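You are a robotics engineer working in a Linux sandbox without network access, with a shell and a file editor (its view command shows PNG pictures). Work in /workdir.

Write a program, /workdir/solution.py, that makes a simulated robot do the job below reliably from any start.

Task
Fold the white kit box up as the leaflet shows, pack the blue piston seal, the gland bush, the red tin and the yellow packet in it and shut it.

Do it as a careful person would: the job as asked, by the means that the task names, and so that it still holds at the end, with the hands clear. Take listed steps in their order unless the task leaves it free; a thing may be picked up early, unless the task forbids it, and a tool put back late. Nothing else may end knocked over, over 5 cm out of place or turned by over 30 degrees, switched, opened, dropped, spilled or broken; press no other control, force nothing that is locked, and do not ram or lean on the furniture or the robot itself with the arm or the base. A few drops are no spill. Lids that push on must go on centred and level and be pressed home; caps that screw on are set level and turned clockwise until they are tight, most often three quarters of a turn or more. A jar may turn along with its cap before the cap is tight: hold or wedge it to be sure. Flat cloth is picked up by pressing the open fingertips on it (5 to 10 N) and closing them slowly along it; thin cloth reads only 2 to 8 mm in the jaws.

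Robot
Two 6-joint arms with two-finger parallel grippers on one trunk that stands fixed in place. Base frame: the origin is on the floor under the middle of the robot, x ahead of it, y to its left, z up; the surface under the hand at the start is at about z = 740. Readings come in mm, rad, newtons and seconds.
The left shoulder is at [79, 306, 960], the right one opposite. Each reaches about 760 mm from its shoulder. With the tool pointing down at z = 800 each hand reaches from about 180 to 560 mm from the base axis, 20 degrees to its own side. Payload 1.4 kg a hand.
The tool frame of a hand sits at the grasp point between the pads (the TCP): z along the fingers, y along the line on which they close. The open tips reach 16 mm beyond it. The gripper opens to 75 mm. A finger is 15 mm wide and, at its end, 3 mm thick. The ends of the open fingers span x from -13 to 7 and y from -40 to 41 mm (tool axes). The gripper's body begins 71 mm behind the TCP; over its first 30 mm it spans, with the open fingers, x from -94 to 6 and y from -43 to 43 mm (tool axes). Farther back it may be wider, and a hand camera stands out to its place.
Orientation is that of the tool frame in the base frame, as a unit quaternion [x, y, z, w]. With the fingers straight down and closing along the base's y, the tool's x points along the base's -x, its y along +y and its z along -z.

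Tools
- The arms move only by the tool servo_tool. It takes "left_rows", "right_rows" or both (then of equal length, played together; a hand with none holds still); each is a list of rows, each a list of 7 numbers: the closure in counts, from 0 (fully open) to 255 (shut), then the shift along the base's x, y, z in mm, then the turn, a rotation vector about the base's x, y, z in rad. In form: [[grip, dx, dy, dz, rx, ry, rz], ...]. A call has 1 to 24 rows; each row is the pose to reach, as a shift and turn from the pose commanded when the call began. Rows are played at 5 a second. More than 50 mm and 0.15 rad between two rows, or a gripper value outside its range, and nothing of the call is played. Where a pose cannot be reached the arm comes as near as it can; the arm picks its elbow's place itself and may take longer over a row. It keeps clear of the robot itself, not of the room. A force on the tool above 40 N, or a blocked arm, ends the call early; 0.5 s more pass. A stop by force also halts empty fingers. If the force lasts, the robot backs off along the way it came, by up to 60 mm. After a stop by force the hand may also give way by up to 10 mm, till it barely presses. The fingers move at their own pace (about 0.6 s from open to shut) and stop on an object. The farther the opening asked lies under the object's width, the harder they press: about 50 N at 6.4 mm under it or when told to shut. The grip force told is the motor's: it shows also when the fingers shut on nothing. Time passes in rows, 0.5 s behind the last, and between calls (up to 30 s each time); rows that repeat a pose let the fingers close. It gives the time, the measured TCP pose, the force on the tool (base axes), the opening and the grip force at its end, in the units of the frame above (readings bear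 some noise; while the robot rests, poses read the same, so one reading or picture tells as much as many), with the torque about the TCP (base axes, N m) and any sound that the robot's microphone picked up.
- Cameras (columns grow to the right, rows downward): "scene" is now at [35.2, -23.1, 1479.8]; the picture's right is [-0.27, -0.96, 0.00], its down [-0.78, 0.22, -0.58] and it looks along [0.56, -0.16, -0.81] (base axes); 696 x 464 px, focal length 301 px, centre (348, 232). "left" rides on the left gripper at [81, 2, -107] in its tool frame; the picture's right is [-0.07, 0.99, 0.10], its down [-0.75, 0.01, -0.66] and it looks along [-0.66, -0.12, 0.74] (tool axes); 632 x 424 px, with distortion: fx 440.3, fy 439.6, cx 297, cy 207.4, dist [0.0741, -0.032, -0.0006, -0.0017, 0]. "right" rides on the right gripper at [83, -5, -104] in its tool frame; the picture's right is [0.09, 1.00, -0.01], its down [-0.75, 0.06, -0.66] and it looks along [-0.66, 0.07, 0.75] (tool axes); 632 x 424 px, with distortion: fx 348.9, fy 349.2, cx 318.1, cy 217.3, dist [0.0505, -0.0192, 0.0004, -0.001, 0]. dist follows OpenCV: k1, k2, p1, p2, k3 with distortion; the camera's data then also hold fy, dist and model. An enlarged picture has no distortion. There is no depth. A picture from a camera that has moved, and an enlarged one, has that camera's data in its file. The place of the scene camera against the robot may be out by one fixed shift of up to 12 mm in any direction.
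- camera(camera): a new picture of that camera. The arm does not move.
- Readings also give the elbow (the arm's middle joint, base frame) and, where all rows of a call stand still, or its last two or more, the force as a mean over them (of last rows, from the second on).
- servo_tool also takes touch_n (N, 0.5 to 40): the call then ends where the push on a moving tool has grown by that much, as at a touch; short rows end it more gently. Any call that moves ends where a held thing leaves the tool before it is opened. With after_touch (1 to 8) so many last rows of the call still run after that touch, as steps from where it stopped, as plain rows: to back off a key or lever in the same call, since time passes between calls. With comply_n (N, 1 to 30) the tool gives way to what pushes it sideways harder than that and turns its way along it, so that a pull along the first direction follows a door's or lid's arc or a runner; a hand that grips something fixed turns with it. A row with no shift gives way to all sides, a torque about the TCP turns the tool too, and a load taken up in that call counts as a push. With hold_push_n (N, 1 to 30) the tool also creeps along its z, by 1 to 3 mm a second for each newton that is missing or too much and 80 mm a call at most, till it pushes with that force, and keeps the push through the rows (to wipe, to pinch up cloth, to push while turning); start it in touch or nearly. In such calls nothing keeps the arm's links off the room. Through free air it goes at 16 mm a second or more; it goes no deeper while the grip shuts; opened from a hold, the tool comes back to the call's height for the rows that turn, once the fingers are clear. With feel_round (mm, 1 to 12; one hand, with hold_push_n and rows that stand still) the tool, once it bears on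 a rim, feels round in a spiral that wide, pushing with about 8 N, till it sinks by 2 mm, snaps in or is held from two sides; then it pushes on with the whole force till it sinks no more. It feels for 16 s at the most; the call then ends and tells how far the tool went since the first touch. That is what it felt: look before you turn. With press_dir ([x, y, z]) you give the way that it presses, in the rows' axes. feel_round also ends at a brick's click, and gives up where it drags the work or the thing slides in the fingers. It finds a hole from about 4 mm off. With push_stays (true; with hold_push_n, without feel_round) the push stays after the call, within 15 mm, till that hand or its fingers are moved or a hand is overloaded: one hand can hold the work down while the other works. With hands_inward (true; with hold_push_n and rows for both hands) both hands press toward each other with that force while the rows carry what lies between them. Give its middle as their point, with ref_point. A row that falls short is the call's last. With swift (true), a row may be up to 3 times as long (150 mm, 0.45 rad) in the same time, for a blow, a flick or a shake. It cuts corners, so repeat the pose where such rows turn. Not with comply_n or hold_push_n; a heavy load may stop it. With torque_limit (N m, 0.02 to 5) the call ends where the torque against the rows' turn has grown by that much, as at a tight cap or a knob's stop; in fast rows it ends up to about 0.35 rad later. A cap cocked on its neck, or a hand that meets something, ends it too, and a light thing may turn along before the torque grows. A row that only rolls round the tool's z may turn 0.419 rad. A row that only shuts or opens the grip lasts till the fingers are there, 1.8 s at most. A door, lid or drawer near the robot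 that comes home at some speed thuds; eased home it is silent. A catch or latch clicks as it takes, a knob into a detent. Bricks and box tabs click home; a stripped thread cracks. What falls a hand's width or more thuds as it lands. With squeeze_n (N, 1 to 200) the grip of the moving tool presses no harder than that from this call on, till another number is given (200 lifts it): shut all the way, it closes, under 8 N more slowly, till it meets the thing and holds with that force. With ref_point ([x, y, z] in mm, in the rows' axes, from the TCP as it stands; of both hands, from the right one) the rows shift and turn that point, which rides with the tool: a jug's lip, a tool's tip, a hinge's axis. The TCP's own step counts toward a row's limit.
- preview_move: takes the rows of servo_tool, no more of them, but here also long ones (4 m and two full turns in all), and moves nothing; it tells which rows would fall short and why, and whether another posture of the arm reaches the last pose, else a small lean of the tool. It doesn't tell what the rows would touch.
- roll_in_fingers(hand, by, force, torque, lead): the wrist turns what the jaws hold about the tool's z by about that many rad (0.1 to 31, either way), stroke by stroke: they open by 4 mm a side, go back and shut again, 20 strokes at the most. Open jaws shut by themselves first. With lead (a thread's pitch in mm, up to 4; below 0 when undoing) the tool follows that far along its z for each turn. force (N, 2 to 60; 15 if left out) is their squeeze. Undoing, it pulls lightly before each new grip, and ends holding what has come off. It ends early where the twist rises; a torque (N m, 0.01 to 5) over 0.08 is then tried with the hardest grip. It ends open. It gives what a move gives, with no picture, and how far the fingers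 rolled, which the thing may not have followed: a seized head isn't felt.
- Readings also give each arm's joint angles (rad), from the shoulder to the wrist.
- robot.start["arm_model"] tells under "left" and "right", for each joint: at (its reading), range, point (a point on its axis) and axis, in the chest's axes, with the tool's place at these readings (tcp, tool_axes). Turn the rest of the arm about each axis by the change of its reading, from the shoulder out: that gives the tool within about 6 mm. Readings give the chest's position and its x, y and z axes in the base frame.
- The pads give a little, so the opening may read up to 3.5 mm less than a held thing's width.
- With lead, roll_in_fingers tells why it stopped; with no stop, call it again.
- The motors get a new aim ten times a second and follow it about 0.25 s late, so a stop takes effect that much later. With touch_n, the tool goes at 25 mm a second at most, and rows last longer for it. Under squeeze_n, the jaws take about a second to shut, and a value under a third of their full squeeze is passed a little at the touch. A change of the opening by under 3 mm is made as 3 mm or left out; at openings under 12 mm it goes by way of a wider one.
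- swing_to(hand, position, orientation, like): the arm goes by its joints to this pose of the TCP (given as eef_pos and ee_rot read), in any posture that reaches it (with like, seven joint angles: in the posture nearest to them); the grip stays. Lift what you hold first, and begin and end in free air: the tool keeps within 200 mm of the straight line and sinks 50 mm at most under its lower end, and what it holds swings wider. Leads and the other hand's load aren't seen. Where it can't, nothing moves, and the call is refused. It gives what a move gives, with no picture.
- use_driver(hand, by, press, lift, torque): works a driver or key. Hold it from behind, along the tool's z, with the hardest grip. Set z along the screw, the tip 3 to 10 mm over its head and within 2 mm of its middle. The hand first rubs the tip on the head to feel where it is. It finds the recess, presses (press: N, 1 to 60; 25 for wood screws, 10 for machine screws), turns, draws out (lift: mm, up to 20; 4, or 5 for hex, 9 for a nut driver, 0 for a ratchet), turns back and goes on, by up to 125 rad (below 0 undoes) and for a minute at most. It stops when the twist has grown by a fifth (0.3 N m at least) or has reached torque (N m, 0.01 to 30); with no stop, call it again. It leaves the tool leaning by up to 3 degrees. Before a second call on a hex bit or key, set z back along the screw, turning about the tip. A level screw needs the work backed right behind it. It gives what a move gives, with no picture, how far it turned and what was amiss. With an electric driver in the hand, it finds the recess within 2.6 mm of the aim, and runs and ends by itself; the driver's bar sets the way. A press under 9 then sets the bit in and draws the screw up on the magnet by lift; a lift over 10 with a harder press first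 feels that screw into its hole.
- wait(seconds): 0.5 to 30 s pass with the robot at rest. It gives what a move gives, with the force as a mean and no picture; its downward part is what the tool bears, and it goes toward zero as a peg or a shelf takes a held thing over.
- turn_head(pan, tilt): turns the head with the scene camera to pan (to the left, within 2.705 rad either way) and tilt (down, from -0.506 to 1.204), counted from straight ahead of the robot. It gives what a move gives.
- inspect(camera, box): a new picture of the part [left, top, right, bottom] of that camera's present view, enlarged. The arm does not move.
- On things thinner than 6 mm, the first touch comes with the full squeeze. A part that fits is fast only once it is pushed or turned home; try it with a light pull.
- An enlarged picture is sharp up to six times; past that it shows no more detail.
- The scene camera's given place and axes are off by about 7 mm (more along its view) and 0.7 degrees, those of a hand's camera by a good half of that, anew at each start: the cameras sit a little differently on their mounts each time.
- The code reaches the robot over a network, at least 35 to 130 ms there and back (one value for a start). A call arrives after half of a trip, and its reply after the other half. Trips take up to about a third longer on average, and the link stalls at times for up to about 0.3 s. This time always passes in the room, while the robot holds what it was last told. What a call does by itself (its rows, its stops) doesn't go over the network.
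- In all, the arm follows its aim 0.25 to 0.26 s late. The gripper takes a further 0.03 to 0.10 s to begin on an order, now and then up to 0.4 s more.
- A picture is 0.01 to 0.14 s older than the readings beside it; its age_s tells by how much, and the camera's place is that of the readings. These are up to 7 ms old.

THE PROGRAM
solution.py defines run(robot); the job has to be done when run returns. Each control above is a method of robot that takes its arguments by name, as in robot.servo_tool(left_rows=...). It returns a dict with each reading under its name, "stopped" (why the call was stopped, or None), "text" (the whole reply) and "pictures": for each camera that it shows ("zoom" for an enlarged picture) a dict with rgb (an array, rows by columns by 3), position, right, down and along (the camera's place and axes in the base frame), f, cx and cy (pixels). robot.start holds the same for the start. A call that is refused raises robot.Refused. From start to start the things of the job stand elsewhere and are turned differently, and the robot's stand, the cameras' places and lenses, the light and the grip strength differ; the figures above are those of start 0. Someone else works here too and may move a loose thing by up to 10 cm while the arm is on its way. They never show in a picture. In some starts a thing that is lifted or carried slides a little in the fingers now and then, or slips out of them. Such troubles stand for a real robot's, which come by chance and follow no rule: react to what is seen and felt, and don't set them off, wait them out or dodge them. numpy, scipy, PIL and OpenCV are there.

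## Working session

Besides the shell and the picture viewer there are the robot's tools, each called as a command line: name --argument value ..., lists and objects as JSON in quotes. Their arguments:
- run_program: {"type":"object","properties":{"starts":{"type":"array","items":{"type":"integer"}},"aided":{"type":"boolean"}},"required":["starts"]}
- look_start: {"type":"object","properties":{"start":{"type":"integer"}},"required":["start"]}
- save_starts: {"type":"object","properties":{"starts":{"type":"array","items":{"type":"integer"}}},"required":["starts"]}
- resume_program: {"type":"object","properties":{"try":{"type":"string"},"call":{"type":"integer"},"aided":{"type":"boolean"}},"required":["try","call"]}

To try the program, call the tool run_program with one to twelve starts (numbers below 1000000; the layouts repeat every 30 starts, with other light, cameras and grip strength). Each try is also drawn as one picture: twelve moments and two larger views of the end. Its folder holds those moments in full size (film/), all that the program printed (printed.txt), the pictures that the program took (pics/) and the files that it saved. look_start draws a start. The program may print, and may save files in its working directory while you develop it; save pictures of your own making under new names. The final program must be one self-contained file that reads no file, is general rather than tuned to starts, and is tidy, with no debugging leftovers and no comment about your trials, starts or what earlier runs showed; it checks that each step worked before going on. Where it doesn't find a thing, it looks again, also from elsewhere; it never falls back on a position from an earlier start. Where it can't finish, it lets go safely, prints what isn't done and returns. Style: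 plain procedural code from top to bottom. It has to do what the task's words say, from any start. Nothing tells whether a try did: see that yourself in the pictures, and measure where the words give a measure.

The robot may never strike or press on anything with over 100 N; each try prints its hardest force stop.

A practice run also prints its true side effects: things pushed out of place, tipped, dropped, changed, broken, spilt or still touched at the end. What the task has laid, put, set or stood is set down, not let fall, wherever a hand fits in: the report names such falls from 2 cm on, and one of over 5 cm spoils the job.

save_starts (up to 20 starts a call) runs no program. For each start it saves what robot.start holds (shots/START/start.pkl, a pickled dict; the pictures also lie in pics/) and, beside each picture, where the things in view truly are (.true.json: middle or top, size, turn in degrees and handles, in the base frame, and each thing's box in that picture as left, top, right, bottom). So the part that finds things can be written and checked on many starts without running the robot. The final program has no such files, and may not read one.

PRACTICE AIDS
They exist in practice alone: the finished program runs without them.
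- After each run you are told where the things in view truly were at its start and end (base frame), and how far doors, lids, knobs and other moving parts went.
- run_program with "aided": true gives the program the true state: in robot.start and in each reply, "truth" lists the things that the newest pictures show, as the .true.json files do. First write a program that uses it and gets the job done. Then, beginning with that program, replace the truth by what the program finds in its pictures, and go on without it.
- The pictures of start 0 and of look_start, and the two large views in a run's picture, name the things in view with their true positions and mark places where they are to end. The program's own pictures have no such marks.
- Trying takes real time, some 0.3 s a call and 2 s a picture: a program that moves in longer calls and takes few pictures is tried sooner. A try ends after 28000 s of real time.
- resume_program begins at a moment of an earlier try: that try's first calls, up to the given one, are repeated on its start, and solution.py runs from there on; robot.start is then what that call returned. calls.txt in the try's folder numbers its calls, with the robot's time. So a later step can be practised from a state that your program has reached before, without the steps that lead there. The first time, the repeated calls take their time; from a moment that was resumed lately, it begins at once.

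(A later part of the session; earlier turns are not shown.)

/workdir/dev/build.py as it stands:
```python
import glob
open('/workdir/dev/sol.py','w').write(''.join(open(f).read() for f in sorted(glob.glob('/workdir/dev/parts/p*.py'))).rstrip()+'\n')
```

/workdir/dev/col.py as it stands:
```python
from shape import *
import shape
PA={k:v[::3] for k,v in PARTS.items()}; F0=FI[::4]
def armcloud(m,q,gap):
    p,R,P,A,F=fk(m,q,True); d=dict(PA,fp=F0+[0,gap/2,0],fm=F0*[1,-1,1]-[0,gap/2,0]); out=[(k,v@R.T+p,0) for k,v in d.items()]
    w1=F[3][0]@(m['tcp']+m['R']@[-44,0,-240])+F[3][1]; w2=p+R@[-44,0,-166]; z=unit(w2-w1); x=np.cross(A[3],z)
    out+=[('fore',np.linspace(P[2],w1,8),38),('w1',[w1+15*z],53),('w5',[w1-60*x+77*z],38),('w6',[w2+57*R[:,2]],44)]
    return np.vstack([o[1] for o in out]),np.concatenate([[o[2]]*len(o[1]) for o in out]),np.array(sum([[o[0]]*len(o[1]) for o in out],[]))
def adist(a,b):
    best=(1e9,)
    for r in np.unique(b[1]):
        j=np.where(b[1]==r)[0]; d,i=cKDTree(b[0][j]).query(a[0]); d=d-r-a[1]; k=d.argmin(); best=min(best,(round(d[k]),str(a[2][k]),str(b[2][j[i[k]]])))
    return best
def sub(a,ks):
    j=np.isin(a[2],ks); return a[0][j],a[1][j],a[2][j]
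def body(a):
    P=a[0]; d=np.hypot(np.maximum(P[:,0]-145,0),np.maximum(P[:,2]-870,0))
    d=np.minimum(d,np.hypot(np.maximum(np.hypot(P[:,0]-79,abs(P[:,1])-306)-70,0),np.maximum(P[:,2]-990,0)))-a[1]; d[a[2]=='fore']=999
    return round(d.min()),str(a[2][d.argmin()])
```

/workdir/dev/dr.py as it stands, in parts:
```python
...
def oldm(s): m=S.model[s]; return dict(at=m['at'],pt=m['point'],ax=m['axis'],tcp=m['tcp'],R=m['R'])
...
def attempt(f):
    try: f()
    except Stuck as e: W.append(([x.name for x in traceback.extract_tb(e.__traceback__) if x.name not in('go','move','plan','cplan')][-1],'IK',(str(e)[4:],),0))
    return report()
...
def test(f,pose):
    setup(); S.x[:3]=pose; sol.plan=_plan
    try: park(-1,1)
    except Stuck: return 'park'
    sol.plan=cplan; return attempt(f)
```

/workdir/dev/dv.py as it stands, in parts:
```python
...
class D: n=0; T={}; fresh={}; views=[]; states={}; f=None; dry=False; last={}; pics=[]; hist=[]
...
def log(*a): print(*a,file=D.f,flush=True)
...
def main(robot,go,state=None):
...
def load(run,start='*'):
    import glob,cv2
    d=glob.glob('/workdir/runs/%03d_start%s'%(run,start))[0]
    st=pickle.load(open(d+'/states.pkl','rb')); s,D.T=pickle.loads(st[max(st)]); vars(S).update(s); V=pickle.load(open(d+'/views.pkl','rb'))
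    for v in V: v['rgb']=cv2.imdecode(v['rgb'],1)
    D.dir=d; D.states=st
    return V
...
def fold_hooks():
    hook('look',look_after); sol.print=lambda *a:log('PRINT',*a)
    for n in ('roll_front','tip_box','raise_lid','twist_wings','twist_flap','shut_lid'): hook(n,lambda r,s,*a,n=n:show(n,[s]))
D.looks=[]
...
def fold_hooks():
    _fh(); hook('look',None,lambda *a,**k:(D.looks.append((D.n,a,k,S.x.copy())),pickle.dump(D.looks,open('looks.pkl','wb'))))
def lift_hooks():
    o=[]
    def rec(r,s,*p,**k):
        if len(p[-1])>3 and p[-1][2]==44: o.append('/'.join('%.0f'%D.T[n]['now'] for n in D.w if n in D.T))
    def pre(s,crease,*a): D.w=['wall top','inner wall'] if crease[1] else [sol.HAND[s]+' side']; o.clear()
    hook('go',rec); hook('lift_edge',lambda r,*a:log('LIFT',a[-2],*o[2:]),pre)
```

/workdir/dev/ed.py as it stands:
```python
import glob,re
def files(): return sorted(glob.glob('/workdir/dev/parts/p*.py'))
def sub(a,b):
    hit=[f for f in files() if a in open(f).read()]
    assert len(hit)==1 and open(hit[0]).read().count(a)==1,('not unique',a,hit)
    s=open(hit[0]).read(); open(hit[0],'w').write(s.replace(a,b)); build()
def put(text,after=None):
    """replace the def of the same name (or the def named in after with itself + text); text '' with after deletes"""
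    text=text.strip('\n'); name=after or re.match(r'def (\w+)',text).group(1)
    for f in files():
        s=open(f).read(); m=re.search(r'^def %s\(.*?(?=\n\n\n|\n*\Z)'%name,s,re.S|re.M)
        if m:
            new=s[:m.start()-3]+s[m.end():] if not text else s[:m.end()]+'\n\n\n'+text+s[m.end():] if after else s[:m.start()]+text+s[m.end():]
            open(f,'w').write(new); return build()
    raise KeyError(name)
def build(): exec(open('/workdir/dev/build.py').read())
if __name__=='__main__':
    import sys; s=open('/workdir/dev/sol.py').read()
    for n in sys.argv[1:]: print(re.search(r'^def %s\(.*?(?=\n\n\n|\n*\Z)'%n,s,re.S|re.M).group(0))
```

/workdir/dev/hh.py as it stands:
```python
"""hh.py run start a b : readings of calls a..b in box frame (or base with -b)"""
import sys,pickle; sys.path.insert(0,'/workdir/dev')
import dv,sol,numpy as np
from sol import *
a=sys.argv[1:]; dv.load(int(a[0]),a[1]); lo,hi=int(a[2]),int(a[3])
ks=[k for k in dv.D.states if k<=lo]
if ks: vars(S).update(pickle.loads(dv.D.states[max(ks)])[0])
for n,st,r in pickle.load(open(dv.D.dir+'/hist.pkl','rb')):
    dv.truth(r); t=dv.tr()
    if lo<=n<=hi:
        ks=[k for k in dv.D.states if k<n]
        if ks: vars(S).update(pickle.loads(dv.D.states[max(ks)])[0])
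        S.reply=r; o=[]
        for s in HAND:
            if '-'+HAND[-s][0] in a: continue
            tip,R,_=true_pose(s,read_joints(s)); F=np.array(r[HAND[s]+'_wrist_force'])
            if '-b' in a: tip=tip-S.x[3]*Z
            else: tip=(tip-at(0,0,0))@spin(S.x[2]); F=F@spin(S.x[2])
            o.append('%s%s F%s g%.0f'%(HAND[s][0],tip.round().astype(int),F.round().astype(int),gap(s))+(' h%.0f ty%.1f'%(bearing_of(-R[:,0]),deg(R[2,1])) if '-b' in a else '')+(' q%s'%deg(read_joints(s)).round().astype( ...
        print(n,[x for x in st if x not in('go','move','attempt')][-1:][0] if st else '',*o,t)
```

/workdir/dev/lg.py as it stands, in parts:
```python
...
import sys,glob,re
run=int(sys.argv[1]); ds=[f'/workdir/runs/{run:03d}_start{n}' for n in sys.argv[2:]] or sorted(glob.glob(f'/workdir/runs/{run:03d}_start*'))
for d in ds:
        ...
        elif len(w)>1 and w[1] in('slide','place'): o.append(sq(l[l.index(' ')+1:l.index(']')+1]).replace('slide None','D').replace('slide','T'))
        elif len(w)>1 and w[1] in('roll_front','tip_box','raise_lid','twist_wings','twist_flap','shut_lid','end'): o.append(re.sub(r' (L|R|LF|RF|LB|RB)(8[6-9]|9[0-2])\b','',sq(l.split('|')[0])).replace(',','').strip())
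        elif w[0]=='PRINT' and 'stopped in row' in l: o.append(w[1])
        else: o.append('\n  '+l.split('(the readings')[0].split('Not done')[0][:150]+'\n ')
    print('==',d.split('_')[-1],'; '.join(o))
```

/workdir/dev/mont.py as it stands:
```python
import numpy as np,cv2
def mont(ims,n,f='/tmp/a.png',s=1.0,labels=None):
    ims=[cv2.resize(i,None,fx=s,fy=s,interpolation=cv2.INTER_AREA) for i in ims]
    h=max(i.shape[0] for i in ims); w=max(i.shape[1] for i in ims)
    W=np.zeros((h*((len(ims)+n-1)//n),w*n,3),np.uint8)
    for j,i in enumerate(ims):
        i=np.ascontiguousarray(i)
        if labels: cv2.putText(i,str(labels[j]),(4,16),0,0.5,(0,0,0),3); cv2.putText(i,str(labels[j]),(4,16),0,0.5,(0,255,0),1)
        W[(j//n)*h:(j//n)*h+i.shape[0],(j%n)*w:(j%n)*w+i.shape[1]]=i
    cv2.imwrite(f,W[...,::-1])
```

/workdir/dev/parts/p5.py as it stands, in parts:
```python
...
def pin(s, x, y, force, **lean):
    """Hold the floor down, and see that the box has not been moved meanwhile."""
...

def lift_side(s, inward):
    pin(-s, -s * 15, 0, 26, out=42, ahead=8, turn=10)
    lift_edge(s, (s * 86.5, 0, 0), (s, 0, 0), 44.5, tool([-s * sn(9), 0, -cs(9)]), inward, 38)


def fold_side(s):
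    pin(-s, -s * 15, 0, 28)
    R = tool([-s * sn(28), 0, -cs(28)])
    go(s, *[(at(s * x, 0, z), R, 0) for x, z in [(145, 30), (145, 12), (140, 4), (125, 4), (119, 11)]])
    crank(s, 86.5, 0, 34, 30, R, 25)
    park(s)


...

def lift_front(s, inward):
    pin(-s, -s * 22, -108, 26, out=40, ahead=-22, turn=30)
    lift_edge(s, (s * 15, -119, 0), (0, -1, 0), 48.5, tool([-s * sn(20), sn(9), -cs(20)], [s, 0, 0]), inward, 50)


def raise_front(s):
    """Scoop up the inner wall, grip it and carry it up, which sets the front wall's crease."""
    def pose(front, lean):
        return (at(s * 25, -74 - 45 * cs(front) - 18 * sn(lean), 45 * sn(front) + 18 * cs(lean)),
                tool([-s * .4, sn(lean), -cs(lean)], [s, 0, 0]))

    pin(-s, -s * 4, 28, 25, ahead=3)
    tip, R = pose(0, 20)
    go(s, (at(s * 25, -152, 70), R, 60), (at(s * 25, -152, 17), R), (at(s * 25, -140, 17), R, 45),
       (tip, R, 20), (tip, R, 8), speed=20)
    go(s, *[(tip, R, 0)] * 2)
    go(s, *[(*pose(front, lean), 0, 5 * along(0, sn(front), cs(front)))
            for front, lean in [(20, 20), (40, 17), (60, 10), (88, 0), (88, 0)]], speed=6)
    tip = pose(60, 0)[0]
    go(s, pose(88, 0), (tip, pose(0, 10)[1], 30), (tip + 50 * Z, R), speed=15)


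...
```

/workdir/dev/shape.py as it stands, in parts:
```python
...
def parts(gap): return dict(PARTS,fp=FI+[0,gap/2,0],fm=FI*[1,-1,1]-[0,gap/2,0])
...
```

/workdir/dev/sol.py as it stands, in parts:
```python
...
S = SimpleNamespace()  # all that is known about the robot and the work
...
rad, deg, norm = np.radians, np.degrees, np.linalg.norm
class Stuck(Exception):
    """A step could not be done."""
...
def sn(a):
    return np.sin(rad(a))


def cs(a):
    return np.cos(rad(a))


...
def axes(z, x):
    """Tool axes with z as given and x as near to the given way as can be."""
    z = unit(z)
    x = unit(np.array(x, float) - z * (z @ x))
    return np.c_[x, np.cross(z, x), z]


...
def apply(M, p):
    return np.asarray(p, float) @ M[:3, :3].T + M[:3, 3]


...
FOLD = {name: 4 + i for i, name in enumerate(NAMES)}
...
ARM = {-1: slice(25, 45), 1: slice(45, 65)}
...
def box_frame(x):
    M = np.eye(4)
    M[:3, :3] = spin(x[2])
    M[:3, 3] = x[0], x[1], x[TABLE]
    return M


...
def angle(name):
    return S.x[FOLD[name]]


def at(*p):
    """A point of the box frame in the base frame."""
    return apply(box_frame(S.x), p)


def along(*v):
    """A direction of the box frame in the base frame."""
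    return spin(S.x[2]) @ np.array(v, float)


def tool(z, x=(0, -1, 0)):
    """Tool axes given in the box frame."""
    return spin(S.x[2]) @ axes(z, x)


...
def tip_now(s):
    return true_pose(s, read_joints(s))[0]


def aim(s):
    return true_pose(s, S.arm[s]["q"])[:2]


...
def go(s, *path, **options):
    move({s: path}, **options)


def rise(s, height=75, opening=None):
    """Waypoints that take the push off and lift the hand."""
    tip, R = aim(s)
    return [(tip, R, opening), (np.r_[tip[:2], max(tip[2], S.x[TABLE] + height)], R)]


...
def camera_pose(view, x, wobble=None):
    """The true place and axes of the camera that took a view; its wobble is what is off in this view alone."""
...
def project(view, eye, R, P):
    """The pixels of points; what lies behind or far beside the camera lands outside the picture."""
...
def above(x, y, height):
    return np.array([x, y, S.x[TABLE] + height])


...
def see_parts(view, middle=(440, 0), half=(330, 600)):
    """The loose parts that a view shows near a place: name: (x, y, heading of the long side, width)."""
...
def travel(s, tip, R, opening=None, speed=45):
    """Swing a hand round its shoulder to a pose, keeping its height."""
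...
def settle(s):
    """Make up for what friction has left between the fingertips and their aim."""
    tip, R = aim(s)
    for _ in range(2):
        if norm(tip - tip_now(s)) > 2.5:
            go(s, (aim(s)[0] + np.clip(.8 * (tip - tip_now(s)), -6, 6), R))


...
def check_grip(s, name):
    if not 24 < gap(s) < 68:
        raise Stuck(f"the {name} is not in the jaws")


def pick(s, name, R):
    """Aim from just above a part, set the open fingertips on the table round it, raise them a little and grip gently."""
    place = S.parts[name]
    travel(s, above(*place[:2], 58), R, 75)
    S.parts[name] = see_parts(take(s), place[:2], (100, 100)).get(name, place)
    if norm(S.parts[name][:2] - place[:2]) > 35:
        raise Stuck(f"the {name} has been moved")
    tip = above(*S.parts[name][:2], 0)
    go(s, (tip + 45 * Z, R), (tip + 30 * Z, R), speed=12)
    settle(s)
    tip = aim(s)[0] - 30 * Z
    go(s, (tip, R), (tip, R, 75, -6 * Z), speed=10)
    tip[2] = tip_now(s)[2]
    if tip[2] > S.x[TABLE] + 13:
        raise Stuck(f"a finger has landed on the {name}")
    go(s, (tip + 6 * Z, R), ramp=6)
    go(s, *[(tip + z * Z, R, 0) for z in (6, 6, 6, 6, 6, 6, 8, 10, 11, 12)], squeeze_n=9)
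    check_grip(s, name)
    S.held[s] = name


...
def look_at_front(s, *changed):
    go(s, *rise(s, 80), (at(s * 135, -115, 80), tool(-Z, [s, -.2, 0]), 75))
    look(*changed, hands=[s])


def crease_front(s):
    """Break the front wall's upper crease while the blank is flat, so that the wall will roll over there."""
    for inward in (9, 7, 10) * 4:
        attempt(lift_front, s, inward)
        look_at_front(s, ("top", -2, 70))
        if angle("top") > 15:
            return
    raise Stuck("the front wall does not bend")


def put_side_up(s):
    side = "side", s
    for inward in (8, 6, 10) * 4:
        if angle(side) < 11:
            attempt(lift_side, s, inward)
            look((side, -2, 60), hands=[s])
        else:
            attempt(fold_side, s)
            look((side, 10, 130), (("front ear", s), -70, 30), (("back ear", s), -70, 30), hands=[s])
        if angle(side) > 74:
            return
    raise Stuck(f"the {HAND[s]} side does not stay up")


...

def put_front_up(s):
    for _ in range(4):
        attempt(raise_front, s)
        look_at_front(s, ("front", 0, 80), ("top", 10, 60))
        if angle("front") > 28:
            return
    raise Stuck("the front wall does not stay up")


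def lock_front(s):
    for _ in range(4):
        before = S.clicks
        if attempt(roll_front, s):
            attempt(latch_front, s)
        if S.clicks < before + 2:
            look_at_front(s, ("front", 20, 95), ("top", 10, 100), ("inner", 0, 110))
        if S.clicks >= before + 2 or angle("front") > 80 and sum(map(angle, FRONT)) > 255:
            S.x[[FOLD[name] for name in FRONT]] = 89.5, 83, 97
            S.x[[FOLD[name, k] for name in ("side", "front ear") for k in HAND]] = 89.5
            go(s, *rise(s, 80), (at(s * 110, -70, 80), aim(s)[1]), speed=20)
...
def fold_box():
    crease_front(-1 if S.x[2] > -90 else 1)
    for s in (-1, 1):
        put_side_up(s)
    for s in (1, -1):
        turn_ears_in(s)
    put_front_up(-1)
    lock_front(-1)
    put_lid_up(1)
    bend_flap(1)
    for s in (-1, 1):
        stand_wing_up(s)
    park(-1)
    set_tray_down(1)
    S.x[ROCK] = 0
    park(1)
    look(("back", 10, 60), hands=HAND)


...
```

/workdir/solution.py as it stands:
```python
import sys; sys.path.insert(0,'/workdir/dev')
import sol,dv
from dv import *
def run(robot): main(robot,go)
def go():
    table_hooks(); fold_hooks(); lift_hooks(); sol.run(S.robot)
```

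```bash
cd /workdir; python3 dev/lg.py 81
```

```text
== start0 =[480 -205 45 ]; place [420 -100 -96]; pickg39; pickg48; D [499 -186 45]; =[512 -181 47]; T 210 [557 -161 -0]; =[596 -139 6]; pickg40; pickg48; D [436 -99 6]; =[451 -107 3]; T 210 [485 -114 -29]; =[534 -123 -19]; D [494 -183 -19]; =[491 -181 -21]; T -90 [405 -108 -58]; =[374 -94 -55 ]; D [454 -214 -55 ]; =[455 -211 -53]; T -90 [421 -87 -96 ]; =[406 -53 -91]; T -90 [407 -38 -96 ]; =[407 -25 -94]; D [420 -100 -94]; =[420 -103 -93]; ^14; 365:T0; ^5; 381:T1; ^38; 409:T38; 
  STOP 428 stopped in row 1 (left hand): the arm was blocked; the commanded pose is now the measured one
 ; lift_side:; 436:L2; ^43; 463:L19; 497:L90 LF-39 LB-39; ^14; 520:R0; ^12; 536:R0; ^27; 556:R9; ^45; 572:R19; 606:R91 RF-39 RB-39; 629:R91 RF0/-15 RB84; 643:R91 RF1/-12 RB83; 657:R91 RF0/-11 RB83; 
  STOP 665 stopped in row 5 (left hand): the force on the tool passed its limit at 40 N 
 ; fold_ears:; 673:R91 RF1/-11 RB83; 
  PRINT Gave up because the right ears do not stay in. 
 ; 685 end real786 t662 [442 -84 -84 0] LF-39 RF-11 LB-39 RB83 T35
== start1 =[374 123 -124]; place [430 0 -90]; pickg53; pickg44; D [453 101 -124]; =[462 96 -123]; T -90 [432 -0 -90 ]; =[429 -30 -96]; T -90 [428 -49 -90 ]; =[428 -50 -92]; D [430 0 -92]; =[431 -1 -95 ]; T -90 [430 -16 -90 ]; =[431 -19 -92]; D [430 0 -92]; =[429 2 -92]; ^12; 235:T0; ^10; 259:T0; ^13; 283:T1; ^12; 307:T1; ^13; 334:T0; ^15; 360:T1; ^15; 384:T1; ^12; 411:T1; ^14; 435:T1; ^12; 455:T2; ^16; 482:T2; ^18; 506:T3; 
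  PRINT Gave up because the front wall does not bend. 
 ; 516 end real533 t426 [466 54 -69 0] T3
== start10 =[329 59 -86]; place [430 0 -90]; pickg41; D [430 0 -86]; =[430 -1 -81]; T -90 [428 23 -90 ]; =[427 38 -88]; D [430 0 -88]; =[432 -2 -87]; ^45; 165:T31; ^27; 188:L10; ^44; 206:L19; 240:L89 LF-38 LB-38; ^26; 267:R10; ^50; 285:R22; 319:R89 RF-38 RB-38; 342:R89 RF0/-14 RB60; 365:L83 R89 RF2/-12 RB60; 368:L83; 388:L89/82 R89 RF1/-12 RB60; 411:R89 RF2/-11 RB60; 
  PRINT Gave up because the right ears do not stay in. 
 ; 419 end real497 t383 [417 1 -103 0] L82 LF-37 RF-11 LB-38 RB60 T26
== start14 =[342 126 -121]; place [430 0 -90]; 68lt; pickg38; pickg48; pickg46; D [425 99 -121]; =[432 97 -120]; T -90 [408 9 -90 ]; =[403 -20 -92]; D [430 0 -92]; =[435 3 -94 ]; T -90 [435 -8 -90 ]; =[435 -17 -90]; D [430 0 -90]; =[431 -6 -90]; ^34; 295:T35/23; ^20; 324:L8; ^66; 348:L32; 390:L91 LF-37 LB-37; ^30; 417:R10; ^49; 435:R21; 469:R89 RF-38 RB-38 0.57; 472:RB-38; 494:L91/82 R89 RF0/-14 RB5 T35/19; 517:R89 RF1/-14 RB5 T35/18; 
  SHORT 525 ['fold_ear'] r row 4: the arm would meet the robot's body; short by 12.0 mm and 0.0 rad; another posture 
 ; 
  SHORT 526 ['fold_ear'] r row 4: the arm would meet the robot's body; short by 29.0 mm and 0.017 rad; another postur
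 ; 
  SHORT 527 ['fold_ear'] r row 4: the arm would meet the robot's body; short by 40.0 mm and 0.035 rad; another postur
 ; 
  SHORT 528 ['fold_ear'] r row 4: the arm would meet the robot's body; short by 25.0 mm and 0.017 rad; another postur
 ; 
  SHORT 529 ['fold_ear'] r row 4: the arm would meet the robot's body; short by 36.0 mm and 0.052 rad; another postur
 ; 545:L91/81 R89 LF-41/-32 RF0/-13 RB5 0.55; 
  SHORT 553 ['fold_ear'] r row 2: the arm would meet the robot's body; short by 12.0 mm and 0.0 rad; another posture 
 ; 
  SHORT 554 ['fold_ear'] r row 2: the arm would meet the robot's body; short by 32.0 mm and 0.0 rad; another posture 
 ; 
  SHORT 555 ['fold_ear'] r row 2: the arm would meet the robot's body; short by 32.0 mm and 0.017 rad; another postur
 ; 
  SHORT 556 ['fold_ear'] r row 2: the arm would meet the robot's body; short by 39.0 mm and 0.0 rad; another posture 
 ; 
  SHORT 557 ['fold_ear'] r row 2: the arm would meet the robot's body; short by 18.0 mm and 0.0 rad; another posture 
 ; 
  SHORT 558 ['fold_ear'] r row 2: the arm would meet the robot's body; short by 21.0 mm and 0.017 rad; another postur
 ; 
  PRINT fold_ears: the arm would meet the robot's body
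 ; 566:R89 RB5 0.51; 
  PRINT Gave up because the right ears do not stay in. 
 ; 576 end real590 t487 [376 -20 -116 0] L81 LF-32 RF-13 LB-37 RB5 T18 I4
== start18 =[417 -159 -111]; place [420 -130 -102]; 
  PRINT advance_blank: the gland bush is not in the jaws
 ; =[429 -151 -111]; place [420 -130 -102]; pickg39; T 210 [432 -142 -102 ]; =[433 -139 -103]; D [420 -130 -103]; =[417 -125 -102]; ^10; 168:T0; ^8; 188:T0; ^13; 212:T0; ^13; 234:T0; ^2; 251:T1; ^11; 275:T32/1 I0/34; ^15; 302:L3; ^41; 324:L16; 360:L90 LF-39 LB-39; ^14; 381:R0; ^11; 397:R0; ^23; 417:R6; ^50; 435:R22; 469:R91 RF-40 RB-40; 492:L86 R91 RF-3/-15 RB48 T32/0 I0/29; 495:L86; 515:L92/85 R91 RF0/-12 RB2/48 I0/27; 
  PRINT fold_ears: the box is not to be seen
 ; 
  PRINT Gave up because the box is not to be seen. 
 ; 555 end real580 t456 [403 -111 -110 0] L83 LF-39 RF-12 LB-39 RB48 I27
== start2 =[424 18 -105]; place [440 0 -90]; pickg38; D [443 58 -105]; =[447 68 -107]; T -90 [439 16 -90 ]; =[437 -5 -91 ]; ^40; 155:T25/15; ^26; 184:L10; ^46; 204:L20; 238:L90 LF-39 LB-39; 243:LF-39; ^35; 263:R12 LF-39; 297:R90 LF-39 RF-39 RB-39; 300:LF-39; 322:L91/83 R90 LF-39 RF2/-14 RB5 T25/12; 326:LF-39; 346:R90 LF-39 RF1/-13 RB2/60; 
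  PRINT fold_ears: the box is not to be seen
 ; 369:R93/? RF0/? RB57/? 0.56; 372:L91/82 LF-39 RF0/-14 T25/12 0.56; 392:R67/90 LF-39 RF4/-12 RB75/60 0.52; 
  PRINT Gave up because the right ears do not stay in. 
 ; 400 end real487 t386 [448 3 -93 0] L82 LF-39 RF-12 LB-39 RB60 T12
== start3 =[429 -74 -111]; place [430 -120 -93]; pickg45; pickg41; 
  PRINT advance_blank: the gland bush has been moved
 ; =[427 -80 -111]; place [430 -120 -93]; 
  PRINT advance_blank: the gland bush has been moved
 ; =[427 -80 -111]; place [430 -120 -93]; 
  PRINT advance_blank: the gland bush has been moved
 ; =[428 -80 -111]; place [430 -120 -93]; 
  PRINT advance_blank: the gland bush has been moved
 ; =[428 -80 -111]; place [430 -120 -93]; 
  PRINT advance_blank: the gland bush has been moved
 ; =[428 -80 -111]; place [430 -120 -93]; 
  PRINT advance_blank: the gland bush has been moved
 ; =[428 -80 -111]; place [430 -120 -93]; 
  PRINT advance_blank: the gland bush has been moved
 ; =[428 -80 -111]; place [430 -120 -93]; 
  PRINT advance_blank: the gland bush has been moved
 ; =[428 -80 -111]; place [430 -120 -93]; 
  PRINT advance_blank: the gland bush has been moved
 ; =[428 -80 -111]; place [430 -120 -93]; 
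  PRINT advance_blank: the gland bush has been moved
 ; =[428 -80 -111]; place [430 -120 -93]; 
  PRINT advance_blank: the gland bush has been moved
 ; =[428 -80 -111]; place [430 -120 -93]; 
  PRINT advance_blank: the gland bush has been moved
 ; =[428 -80 -111]; place [430 -120 -93]; 
  PRINT advance_blank: the gland bush has been moved
 ; =[428 -80 -111]; place [430 -120 -93]; 
  PRINT advance_blank: the gland bush has been moved
 ; =[428 -80 -111]; place [430 -120 -93]; 
  PRINT advance_blank: the gland bush has been moved
 ; =[428 -80 -111]; place [430 -120 -93]; 
  PRINT advance_blank: the gland bush has been moved
 ; =[428 -80 -111]; place [430 -120 -93]; 
  PRINT advance_blank: the gland bush has been moved
 ; =[428 -80 -111]; place [430 -120 -93]; 
  PRINT advance_blank: the gland bush has been moved
 ; =[428 -80 -111]; place [430 -120 -93]; 
  PRINT advance_blank: the gland bush has been moved
 ; =[428 -80 -111]; place [430 -120 -93]; 
  PRINT advance_blank: the gland bush has been moved
 ; =[428 -80 -111]; place [430 -120 -93]; 
  PRINT Gave up because the blank does not slide to its place. 
 ; 488 end real438 t466 [428 -78 -111 0]
== start7 =[384 96 -66]; place [430 0 -90]; pickg40; T 210 [391 74 -90 ]; =[399 59 -88]; D [430 0 -88]; =[431 6 -86]; ^14; 147:T0; ^12; 169:T0; ^12; 193:T0; ^12; 219:T0; ^11; 241:T0; ^13; 265:T1; 
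  STOP 282 stopped in row 1 (left hand): the arm was blocked; the commanded pose is now the measured one
 ; lift_front:; 292:T0; ^11; 319:T0; ^13; 343:T1; ^14; 369:T1; ^14; 396:T1; ^15; 418:T1; 
  PRINT Gave up because the front wall does not bend. 
 ; 428 end real419 t309 [469 -35 -109 0]
```

```bash
cd /workdir && grep "close g" runs/081_start3/log.txt | head -3 | cut -c1-120; python3 - <<'E'
import sys,pickle; sys.path.insert(0,'/workdir/dev')
import dv,sol,numpy as np,cv2
from dv import *
from mont import mont
V=dv.load(81,3); ims=[]
n0=int([l for l in open(D.dir+'/log.txt') if 'close g' in l][0].split()[0])
for v in V:
    if n0-1<=v['n']<=n0+4 and v['side']:
        S.x=v['x']; print(v['n'],v['side'],sol.see_parts(v,(646,59),(140,140)))
        im=v['rgb'].copy(); u=sol.project(v,*sol.camera_pose(v,S.x),np.array([646,59,S.x[3]+9.])); cv2.circle(im,tuple(u.astype(int)),5,(255,0,255),-1); ims.append(im)
print(S.x[sol.ARM[-1]],np.sqrt(np.diag(S.cov))[sol.ARM[-1]])
V=dv.load(81,10); ims+=[v['rgb'] for v in V if v['n'] in(341,342)]
mont(ims,2,s=.7)
E
```

```text
100 close g [ 10.1 -22.5] [153.43, 22.17, 0.73, 0.39, 46.96, 0.81, 1.94]
119 close g [ 10.6 -12.6] [149.04, 22.08, 0.74, 0.32, 47.16, 0.8, 2.06]
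138 close g [ 12.4 -13.7] [147.09, 21.96, 0.74, 0.35, 47.53, 0.83, 2.31]
100 -1 {'gland bush': array([653.5,  38.4, 153.4,  22.2,   0.7,   0.4,  47. ,   0.8,   1.9])}
103 -1 {'gland bush': array([701.3,  21.2,  45. ,  20.9,   0.6,   0. ,  46. ,   0.8,   3. ])}
[ 1.4 -1.9  0.1 -3.7 -2.5  1.  -7.   2.3 -0.5  0.1  0.   2.2 -1.2  1.1 -0.1  0.3  0.  -0.2 -0.3 -0. ] [1.1 1.  1.3 1.3 0.5 1.2 6.1 5.7 2.9 0.3 0.3 3.6 3.6 3.7 0.4 0.4 0.5 0.8 1.  1. ]
```

View /tmp/a.png

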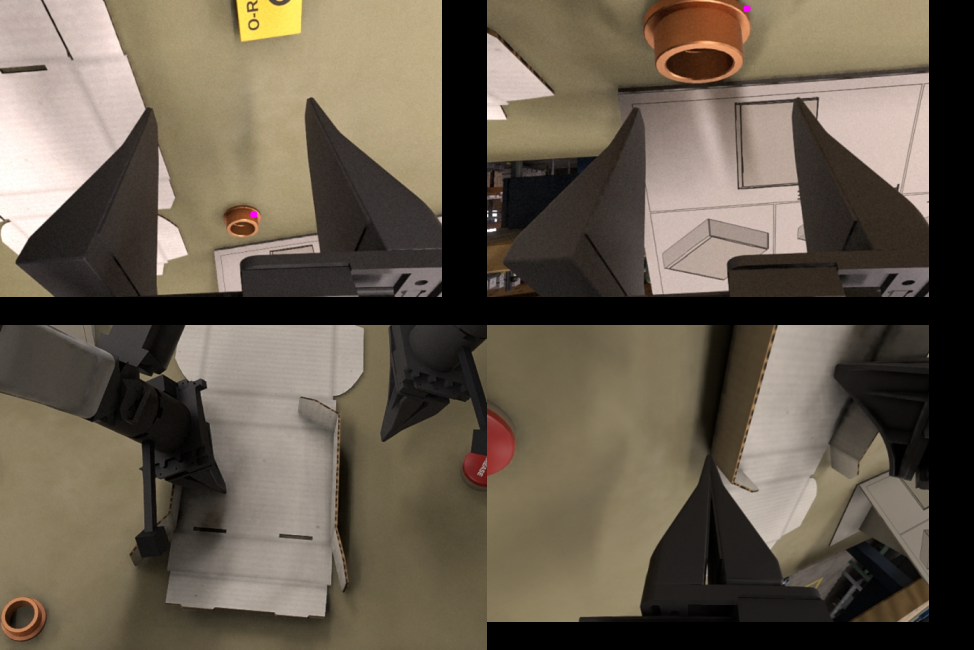

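```bash
cd /workdir && grep -B3 -A3 "not in the jaws" runs/081_start18/log.txt | cut -c1-130; python3 dev/hh.py 81 18 28 56 -b -r | cut -c1-70; python3 - <<'E'
import pickle
for n,st,r in pickle.load(open('/workdir/runs/081_start18/hist.pkl','rb')):
    if 28<=n<=56: print(n,[(t['centre'],t['tilt']) for t in r.get('truth',[]) if t['name']=='gland bush'],end=';')
E
```

```text
5 blank 0.96 [ 417.  -159.  -111.6]
6 place [ 420. -130. -102.] [('y', [-8.0, -9.0], 2.2), ('b', [-9.0, -11.0], 1.3), ('r', [-11.0, -10.0], 1.1), ('g', [-16.0, -5.0],
29 close g [14.4  1.9] [180.0, 22.09, 0.67, 0.89, 38.75, 0.83, 1.97]
PRINT advance_blank: the gland bush is not in the jaws
52 blank 0.94 [ 429.9 -151.1 -111.1]
53 place [ 420. -130. -102.] [('y', [2.0, -3.0], 2.2), ('b', [1.0, -3.0], 1.2), ('r', [4.0, -2.0], 1.0), ('g', [0.0, 5.0], 1.4)]
58 close g [ 1.2 -4.4] [180.0, 22.41, 0.57, 0.92, 43.75, 0.81, 1.64]
28 travel r[ 334 -329   70] F[-1  1  1] g75 h-6 ty-0.4 [430, -151, -11
31 travel r[ 378 -330   60] F[ 1 -1  1] g75 h-5 ty-0.7 [430, -151, -11
34 pick r[ 379 -330   31] F[ 0 -1  1] g75 h-5 ty-0.7 [430, -151, -111,
36 settle r[ 381 -329   33] F[-1  0  0] g75 h-5 ty-0.6 [430, -151, -11
38 pick r[ 377 -329    2] F[0 0 7] g75 h-5 ty-0.6 [430, -151, -111, 0]
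40 pick r[ 377 -329    2] F[ 0 -1  1] g75 h-5 ty-0.6 [430, -151, -111,
42 pick r[ 380 -328   12] F[ 0  0 -1] g0 h-5 ty-0.6 [430, -151, -111, 
44 let_go r[ 380 -328   12] F[-1  0 -2] g0 h-5 ty-0.6 [430, -151, -111
45 make_room r[ 380 -328   12] F[ 0 -1 -2] g0 h-5 ty-0.6 [430, -151, -
47 let_go r[ 386 -328   95] F[-1  0 -1] g14 h-5 ty-0.5 [430, -151, -11
48 make_room r[ 387 -328   95] F[ 0  1 -1] g14 h-5 ty-0.5 [430, -151, 
50 clear_view r[ 220 -521  221] F[-2  4 -2] g14 h-30 ty0.5 [430, -151,
55 look_closely r[ 220 -522  221] F[-2  2 -2] g14 h-30 ty0.4 [430, -15
28 [([384.0, -326.0, 752.0], 0)];31 [([384.0, -326.0, 752.0], 0)];34 [([384.0, -326.0, 752.0], 0)];36 [([384.0, -326.0, 752.0], 0)];38 [([384.0, -326.0, 752.0], 0)];40 [([384.0, -326.0, 752.0], 0)];42 [([405.0, -330.0, 752.0], 0)];44 [([405.0, -330.0, 752.0], 0)];45 [([405.0, -330.0, 752.0], 0)];47 [([405.0, -330.0, 752.0], 0)];48 [([405.0, -330.0, 752.0], 0)];50 [([405.0, -330.0, 752.0], 0)];55 [([405.0, -330.0, 752.0], 0)];
```

```bash
cd /workdir && cat > /tmp/e.py <<'E'
import sys; sys.path.insert(0,'/workdir/dev')
from ed import *
put('''
def pick(s, name, R):
    """Set the open fingertips on the table round a part, raise them a little and grip it gently."""
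    tip = above(*S.parts[name][:2], 0)
    travel(s, tip + 55 * Z, R, 75)
    go(s, (tip + 30 * Z, R), speed=12)
    settle(s)
    tip = aim(s)[0] - 30 * Z
    go(s, (tip, R), (tip, R, 75, -6 * Z), speed=10)
    tip[2] = tip_now(s)[2]
    go(s, (tip + 6 * Z, R), ramp=6)
    go(s, *[(tip + z * Z, R, 0) for z in (6, 6, 6, 6, 6, 6, 8, 10, 11, 12)], squeeze_n=9)
    check_grip(s, name)
    S.held[s] = name
''')
put('',after='crease_front')
sub("    crease_front(-1 if S.x[2] > -90 else 1)\n","")
put('''
def hold(s, x, y, force, out=31, ahead=12, turn=25, brace=(0, 0)):
    """Pin the card to the table with shut fingertips."""
    R = tool([-s * sn(out), sn(ahead), -cs(out)], [s * sn(turn), -cs(turn), 0])
    go(s, *rise(s), *[(at(x, y, z), R, 0) for z in (75, 20, 10, 4)], (at(x, y, 4), R, 0, along(*brace, -force)), ramp=5)
''')
put('''
def lift_edge(s, crease, out, length, camera, fold, inward):
    """Break a crease: press an open finger against the panel's cut edge and wipe that upward, step by step.

    Gives the angle reached, or None if the edge slipped off. Even then it stays a little raised, and holds better
    the next time.
    """
    def arc(a):
        return cs(a) * out + sn(a) * Z

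    out = along(*out)
    R = axes(-arc(81), along(*camera))
    edge = at(*crease) - 22 * arc(-9) + length * arc(fold) - min(8, length * sn(fold)) * Z
    down = 3 * (length * sn(fold) < 8) * Z
    go(s, *rise(s), *[(edge + 11 * out + z * Z, R, 44) for z in (75, 20, 12, 6)], (edge + 7 * out, R),
       (edge + 7 * out, R, 44, -down))
    go(s, (edge, R, 44, -down - inward * arc(fold)))
    origin, upward = np.r_[tip_now(s)[:2], edge[2] + 2] - length * arc(fold), 180 / length
    for _ in range(20):
        go(s, (origin + length * arc(fold), R, 44, upward * arc(fold + 90) - inward * arc(fold)), ramp=8)
        way = tip_now(s) - origin
        before, fold = fold, deg(np.arctan2(way[2], way @ out))
        upward += 1.5 * (length * sn(fold - before) < 3)
        if norm(way) < length - 12:
            return None
        if fold > 38:
            break
    return fold
''')
put('''
def lift_side(s, inward):
    pin(-s, -s * 15, 0, 26, out=38, ahead=8, turn=10, brace=(s * 4, 0))
    lift_edge(s, (s * 86.5, 0, 0), (s, 0, 0), 44.5, (0, -1, 0), angle(("side", s)), inward)
    tip, R = tip_now(s), aim(s)[1]
    go(s, (tip + along(s * 5, 0, 0), R), (at(s * 130, 0, 50), R), ramp=6)
''')
sub('''    pin(-s, -s * 15, 0, 28)
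    R = tool([-s * sn(28), 0, -cs(28)])''','''    pin(-s, -s * 15, 0, 26, out=38, ahead=8, turn=10, brace=(s * 4, 0))
    R = tool([-s * sn(28), 0, -cs(28)])''')
put('''
def pin_for_front(s):
    pin(-s, -s * 4, 28, 25, ahead=3, brace=(0, -2))
''',after='fold_ears')
put('''
def lift_front(s, inward):
    """Lift the front panels by their edge and swing them upright, so that they spring back half way."""
    pin_for_front(s)
    fold = lift_edge(s, (s * 18, -74, 0), (0, -1, 0), 93.5, (s, 0, 0), angle("front"), inward)
    if fold:
        go(s, *[(at(s * 18, -52 - 92 * cs(a), 92 * sn(a) - 2), tool([-s * sn(.4 * (a - fold)), sn(9), -1], [s, 0, 0]), 44,
                 2 * along(0, sn(a), cs(a)) + 4 * along(0, cs(a), -sn(a))) for a in np.linspace(fold, 92, 6)], speed=12)
    tip, R = tip_now(s), aim(s)[1]
    go(s, (tip + along(0, -5, 5), R), (tip + along(0, -20, 25), R), speed=15, ramp=6)
''')
put('''
def crease_top(s):
    """Straddle the raised front panels and press the lowest one down, so that the other finger bends the upper ones."""
    def pose(front, off, opening, lean, force=0):
        R = tool([-s * .3, sn(lean), -cs(lean)], [s, 0, 0])
        tip = at(s * 45, -77 - 34 * cs(front), 34 * sn(front) + off) + s * R[:, 1] * opening / 2
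        return tip, R, opening, -force * Z

    pin_for_front(s)
    front = angle("front")
    width = 60 * cs(front + 15)
    go(s, *rise(s, 95), pose(front, 70, 65, 15), pose(front, 25, 65, 15), pose(front, 6, 60, 15), speed=20)
    settle(s)
    go(s, pose(front, 4, 60, 15), *[pose(front, 4, width, 15)] * 2)
    go(s, *[pose(front * (1 - u), 3, width - 3 * u, 15 * (1 - u), 8 + 14 * u) for u in (.2, .4, .6, .8, 1, 1, 1)], speed=6)
    go(s, pose(10, 5, width, 5), *[pose(10, 8, 60, 10)] * 2, pose(10, 70, 60, 10), ramp=8)
''',after='lift_front')
s=open('/workdir/dev/parts/p5.py').read().replace("    pin(-s, -s * 4, 28, 25, ahead=3)\n","    pin_for_front(s)\n"); open('/workdir/dev/parts/p5.py','w').write(s)
put('''
def put_front_up(s):
    """Break the front wall's lower and upper crease, and raise it."""
    for inward in (6, 9, 12) * 4:
        if angle("front") < 33:
            attempt(lift_front, s, inward)
            look_at_front(s, ("front", -2, 60))
        else:
            attempt(crease_top, s)
            look_at_front(s, ("front", 0, 55), ("top", 0, 55))
            if angle("top") > 14:
                break
    for _ in range(4 * (angle("top") > 14)):
        attempt(raise_front, s)
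        look_at_front(s, ("front", 0, 80), ("top", 5, 55))
        if angle("front") > 28:
            return
    raise Stuck("the front wall does not stay up")
''')
sub("for inward in (8, 6, 10) * 4:","for inward in (10, 12, 8, 14) * 3:")
E
python3 /tmp/e.py; cat > /tmp/r1.py <<'E'
import sys; sys.path.insert(0,'/workdir/dev')
from dr import *
sol.look=lambda *a,**k:True
def tn(s):
    p=S.arm[s]['push']; return aim(s)[0]+(4*Z if norm(p)>5 else 0)
sol.tip_now=tn
def f():
    lift_front(-1,9); look_at_front(-1); S.x[FOLD['front']]=43; crease_top(-1); print(aim(-1)[1][:,1]@along(0,1,0))
for p in[(420,-130,-102),(430,0,-90),(420,40,-84),(452,30,-90)]: print(p,test(f,p),'|',test(lambda:(lift_side(-1,12),fold_side(-1),lift_side(1,12),fold_side(1)),p))
E
python3 /tmp/r1.py
```

```text
0.984806393029554
(420, -130, -102) lift_edge cmd 10,w5,fore,0 ; lift_front cmd 12,w5,fore,0 | 
0.9848067114118567
(430, 0, -90) lift_edge cmd 2,w5,fore,0 ; lift_front cmd 4,w5,fore,0 | 
0.9848068802386193
(420, 40, -84) lift_edge cmd -1,w5,fore,0 ; lift_front cmd 0,w5,fore,0 | 
0.9848065753899149
(452, 30, -90) lift_edge cmd 11,w5,fore,0 ; lift_front cmd 12,w5,fore,0 | 
```

```bash
cd /workdir && cat > /tmp/r1.py <<'E'
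import sys; sys.path.insert(0,'/workdir/dev')
from dr import *
from scipy.spatial import cKDTree
sol.look=lambda *a,**k:True
sol.tip_now=lambda s:aim(s)[0]+(4*Z if norm(S.arm[s]['push'])>5 else 0)
walls=np.array([(k*x,y,z) for k in(-1,1) for y in(-71,71) for x in range(33,88,3) for z in range(0,44,3)]+[(k*86,y,z) for k in(-1,1) for y in range(-71,71,3) for z in range(0,46,3)],float)
for hx,hy,out,ahead,turn in[(4,28,31,3,25),(12,28,36,3,25),(12,28,36,-5,25),(15,20,38,3,10),(15,10,38,3,25),(15,0,38,8,10)]:
    sol.pin_for_front=lambda s:pin(-s,-s*hx,hy,25,out=out,ahead=ahead,turn=turn,brace=(0,-2))
    print(hx,hy,out,ahead,turn,[test(lambda:lift_front(-1,9),p) for p in[(430,0,-90),(420,40,-84)]],end=' ')
    B=armcloud(oldm(1),S.arm[1]['q'],0); d=cKDTree(apply(box_frame(S.x),walls)).query(B[0])[0]-B[1]; print('wall',d.min().round(),B[2][d.argmin()])
E
python3 /tmp/r1.py
```

```text
4 28 31 3 25 ['lift_edge cmd 2,w5,fore,0 ; lift_front cmd 4,w5,fore,0', 'lift_edge cmd -1,w5,fore,0 ; lift_front cmd 0,w5,fore,0'] wall 6.0 fm
12 28 36 3 25 ['lift_edge cmd 17,w5,fore,0', 'lift_edge cmd 13,w5,fore,0 ; lift_front cmd 14,w5,fore,0'] wall 2.0 fm
12 28 36 -5 25 ['', ''] wall 1.0 fm
15 20 38 3 10 ['lift_edge real 14,body,cam,2', 'lift_edge real 14,body,cam,2'] wall 2.0 fm
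15 10 38 3 25 ['', 'lift_edge cmd 15,w5,fore,0 ; lift_front cmd 16,w5,fore,0'] wall 6.0 fm
15 0 38 8 10 ['lift_edge real 3,fp,cam,0', 'lift_edge real 3,fp,cam,0 ; lift_edge cmd 15,w5,fore,0 ; lift_front cmd 16,w5,fore,0'] wall 4.0 fm
```

```bash
cd /workdir && python3 - <<'E'
import sys; sys.path.insert(0,'/workdir/dev')
from ed import *
sub('''    pin_for_front(s)
    fold = lift_edge''','''    pin(-s, -s * 15, 8, 25, out=38, ahead=0, brace=(0, -3))
    fold = lift_edge''')
s=open('dev/dv.py').read().replace("D.w=['wall top','inner wall']","D.w=['front wall','wall top','inner wall']").replace("log('LIFT',a[-2]","log('LIFT',a[-1]").replace("for n in ('roll_front',","for n in ('crease_top','roll_front',"); open('dev/dv.py','w').write(s)
s=open('dev/lg.py').read().replace("in('roll_front',","in('crease_top','roll_front',")
s=s.replace("    print('==',","    o=[x for i,x in enumerate(o) if not(x.startswith(('\\n','place','=')) and x in o[:i]) and not('SHORT' in x and 'SHORT' in o[i-1])]\n    if not FULL: o=[x[0] if x[:2] in('D ','T ') else x for x in o if x[0]!='=']\n    print('==',").replace("run=int(","FULL='-f' in sys.argv; sys.argv=[a for a in sys.argv if a!='-f']\nrun=int(")
open('dev/lg.py','w').write(s)
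E
cat > solution.py <<'E'
import sys; sys.path.insert(0,'/workdir/dev')
import sol,dv,time
from dv import *
def run(robot): main(robot,go,('075_start18',164))
def go():
    fold_hooks(); lift_hooks(); S.packed={}
    sol.put_front_up(-1); sol.lock_front(-1)
E
```

```text
(no output)
```

resume_program --try "075_start18" --call 164 --aided true

```text
start 18: the program ran to its end; ended at 468 s after 240 calls; force stops 0; side effects: none; picture: runs/082_start18/film.png
truly, at the start (base frame, mm): white kit box middle [430.0, -151.0, 745.0], turned -111.0 degrees; blue piston seal middle [495.0, 230.0, 751.0], turned 166.0 degrees; white kit box inside top [432.0, -151.0, 746.0], turned -111.0 degrees; gland bush middle [384.0, -326.0, 752.0], turned -167.0 degrees; red tin middle [427.0, -393.0, 752.0], turned -58.0 degrees; yellow packet middle [304.0, 177.0, 752.0], turned 83.0 degrees; white kit box right front ear middle [298.0, -216.0, 745.0], turned to -0.0 degrees (shut 90.0, open 0.0); white kit box right side middle [391.0, -252.0, 745.0], turned to 0.0 degrees (shut 90.0, open 0.0); white kit box left front ear middle [377.0, -13.0, 745.0], turned to -0.0 degrees (shut 90.0, open 0.0); white kit box front wall middle [340.0, -115.0, 745.0], turned to -0.0 degrees (shut 90.0, open 0.0); white kit box wall top middle [316.0, -106.0, 745.0], turned to -0.0 degrees (shut 90.0, open 0.0); white kit box right back ear middle [480.0, -287.0, 745.0], turned to 0.0 degrees (shut 90.0, open 0.0); white kit box inner wall middle [292.0, -97.0, 745.0], turned to 0.0 degrees (shut 90.0, open 0.0); white kit box back wall middle [521.0, -186.0, 745.0], turned to -0.0 degrees (shut 90.0, open 0.0); white kit box left side middle [470.0, -49.0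, 745.0], turned to 0.0 degrees (shut 90.0, open 0.0); white kit box right lid wing middle [573.0, -312.0, 745.0], turned to 0.0 degrees (shut 90.0, open 0.0)
truly, at the end (base frame, mm): white kit box middle [423.0, -131.0, 745.0], turned -104.0 degrees; blue piston seal middle [495.0, 230.0, 751.0], turned 166.0 degrees; white kit box inside top [424.0, -131.0, 746.0], turned -104.0 degrees; gland bush middle [344.0, -344.0, 752.0], turned -164.0 degrees; red tin middle [427.0, -393.0, 752.0], turned -58.0 degrees; yellow packet middle [304.0, 177.0, 752.0], turned 83.0 degrees; white kit box left front ear middle [368.0, -57.0, 767.0], turned to 89.6 degrees (shut 90.0, open 0.0); white kit box left side middle [443.0, -47.0, 767.0], turned to 90.1 degrees (shut 90.0, open 0.0); white kit box wall top middle [354.0, -114.0, 791.0], turned to 74.3 degrees (shut 90.0, open 0.0); white kit box inner wall middle [357.0, -115.0, 769.0], turned to 104.4 degrees (shut 90.0, open 0.0); white kit box front wall middle [350.0, -113.0, 767.0], turned to 89.6 degrees (shut 90.0, open 0.0); white kit box left back ear middle [506.0, -88.0, 767.0], turned to 88.8 degrees (shut 90.0, open 0.0); white kit box right side middle [402.0, -215.0, 767.0], turned to 90.1 degrees (shut 90.0, open 0.0); white kit box right back ear middle [477.0, -207.0, 767.0], turned to 89.1 degrees (shut 90.0, open 0.0); white kit box back wall middle [517.0, -154.0, 745.0], turned to -0.0 degrees (shut 90.0, open 0.0); white kit box right lid wing middle [584.0, -273.0, 745.0], turned to 0.0 degrees (shut 90.0, open 0.0)
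truly, parts that move: white kit box right front ear turns from 90 (shut) to 0 (open) degrees: -0 at the start, -78.9 to 172 on the way, 89.6 at the end; white kit box right side turns from 90 (shut) to 0 (open) degrees: 0 at the start, 0 to 161.3 on the way, 90.1 at the end; white kit box left front ear turns from 90 (shut) to 0 (open) degrees: -0 at the start, -77.3 to 172 on the way, 89.6 at the end; white kit box front wall turns from 90 (shut) to 0 (open) degrees: -0 at the start, -0 to 90.6 on the way, 89.6 at the end; white kit box wall top turns from 90 (shut) to 0 (open) degrees: -0 at the start, -0.5 to 97.7 on the way, 74.3 at the end; white kit box right back ear turns from 90 (shut) to 0 (open) degrees: 0 at the start, -78.9 to 172 on the way, 89.1 at the end; white kit box inner wall turns from 90 (shut) to 0 (open) degrees: 0 at the start, -7.3 to 109.6 on the way, 104.4 at the end; white kit box back wall turns from 90 (shut) to 0 (open) degrees: -0 at the start, -0.7 to -0 on the way, -0 at the end
```

```bash
cd /workdir && cat runs/082_start18/log.txt | tr -d ',' | cut -c1-200
```

```text
167 look t262 0.68 [ 0.3 -1.5 -0.2]
LIFT 6 1/-0/-0 1/-0/-0 2/1/0 5/4/3 8/8/7 0/-0/-0
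191 look t278 0.61 [ 0.6 -1.5 -0.2] F-1/0
LIFT 9 1/-0/-0 3/1/1 4/3/3 5/6/5 7/8/7 8/10/9 1/-0/-0
215 look t292 0.59 [ 0.9 -1.5 -0.2] F-1/1
LIFT 12 2/0/-0 3/1/0 4/5/5 5/9/8 7/13/12 9/20/15 -0/20/-1
SHORT 234 ['lift_front'] l row 7: the arm would meet the other arm; short by 8.0 mm and 0.0 rad; no clear posture rea
242 look t308 0.55 [ 1.4 -1.4  0.3] F10/0 T0/20
LIFT 6 -0/24/2 -0/26/2 -0/34/5 2/40/7 7/44/9 11/45/9 20/47/10
266 look t323 0.53 [ 1.8 -2.1  0.2] F15/4 T0/22
LIFT 9 24/45/6
291 look t347 0.68 [ 0.8 -1.3  0.2] F19/6 T0/22
294 look t355 0.59 [ 0.9 -1.4  0.2] F19/6 T0/22
LIFT 12 66/22/1
321 look t383 0.68 [ 0.4 -1.5  0.2] F52/40 T0/22
325 look t391 0.58 [ 0.2 -1.6  0.2] F52/40 T0/22
337 crease_top t409 [424 -132 -104 0] L90 R87 LF90 RF90 LB89 RB89 F14 T32 | l e[-2  2 -1] F[0 0 0] g59
341 look t411 0.56 [ 1.1 -1.8  0.2] F15/14 T30/32
353 look t425 0.51 [ 0.7 -3.2  0.1] F40/42 T33/30
STOP 375 stopped in row 2 (left hand): the held thing left the tool; the commanded pose is now the measured one
STOP 379 stopped in row 2 (left hand): the held thing left the tool; the commanded pose is now the measured one
381 roll_front t445 [422 -130 -104 0] R90 F90 T71 I110 | l e[-4 -3 -5] F[ 0  0 -3] g9
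399 look t465 0.66 [ 0.3 -1.7  0.3] F90/90 T98/74 I92/104
404 look t468 0.81 [ 0.3 -1.   0.1] F90/90 T83/74 I97/104
404 end real317 t468 [423 -131 -104 0] T74 I104
```

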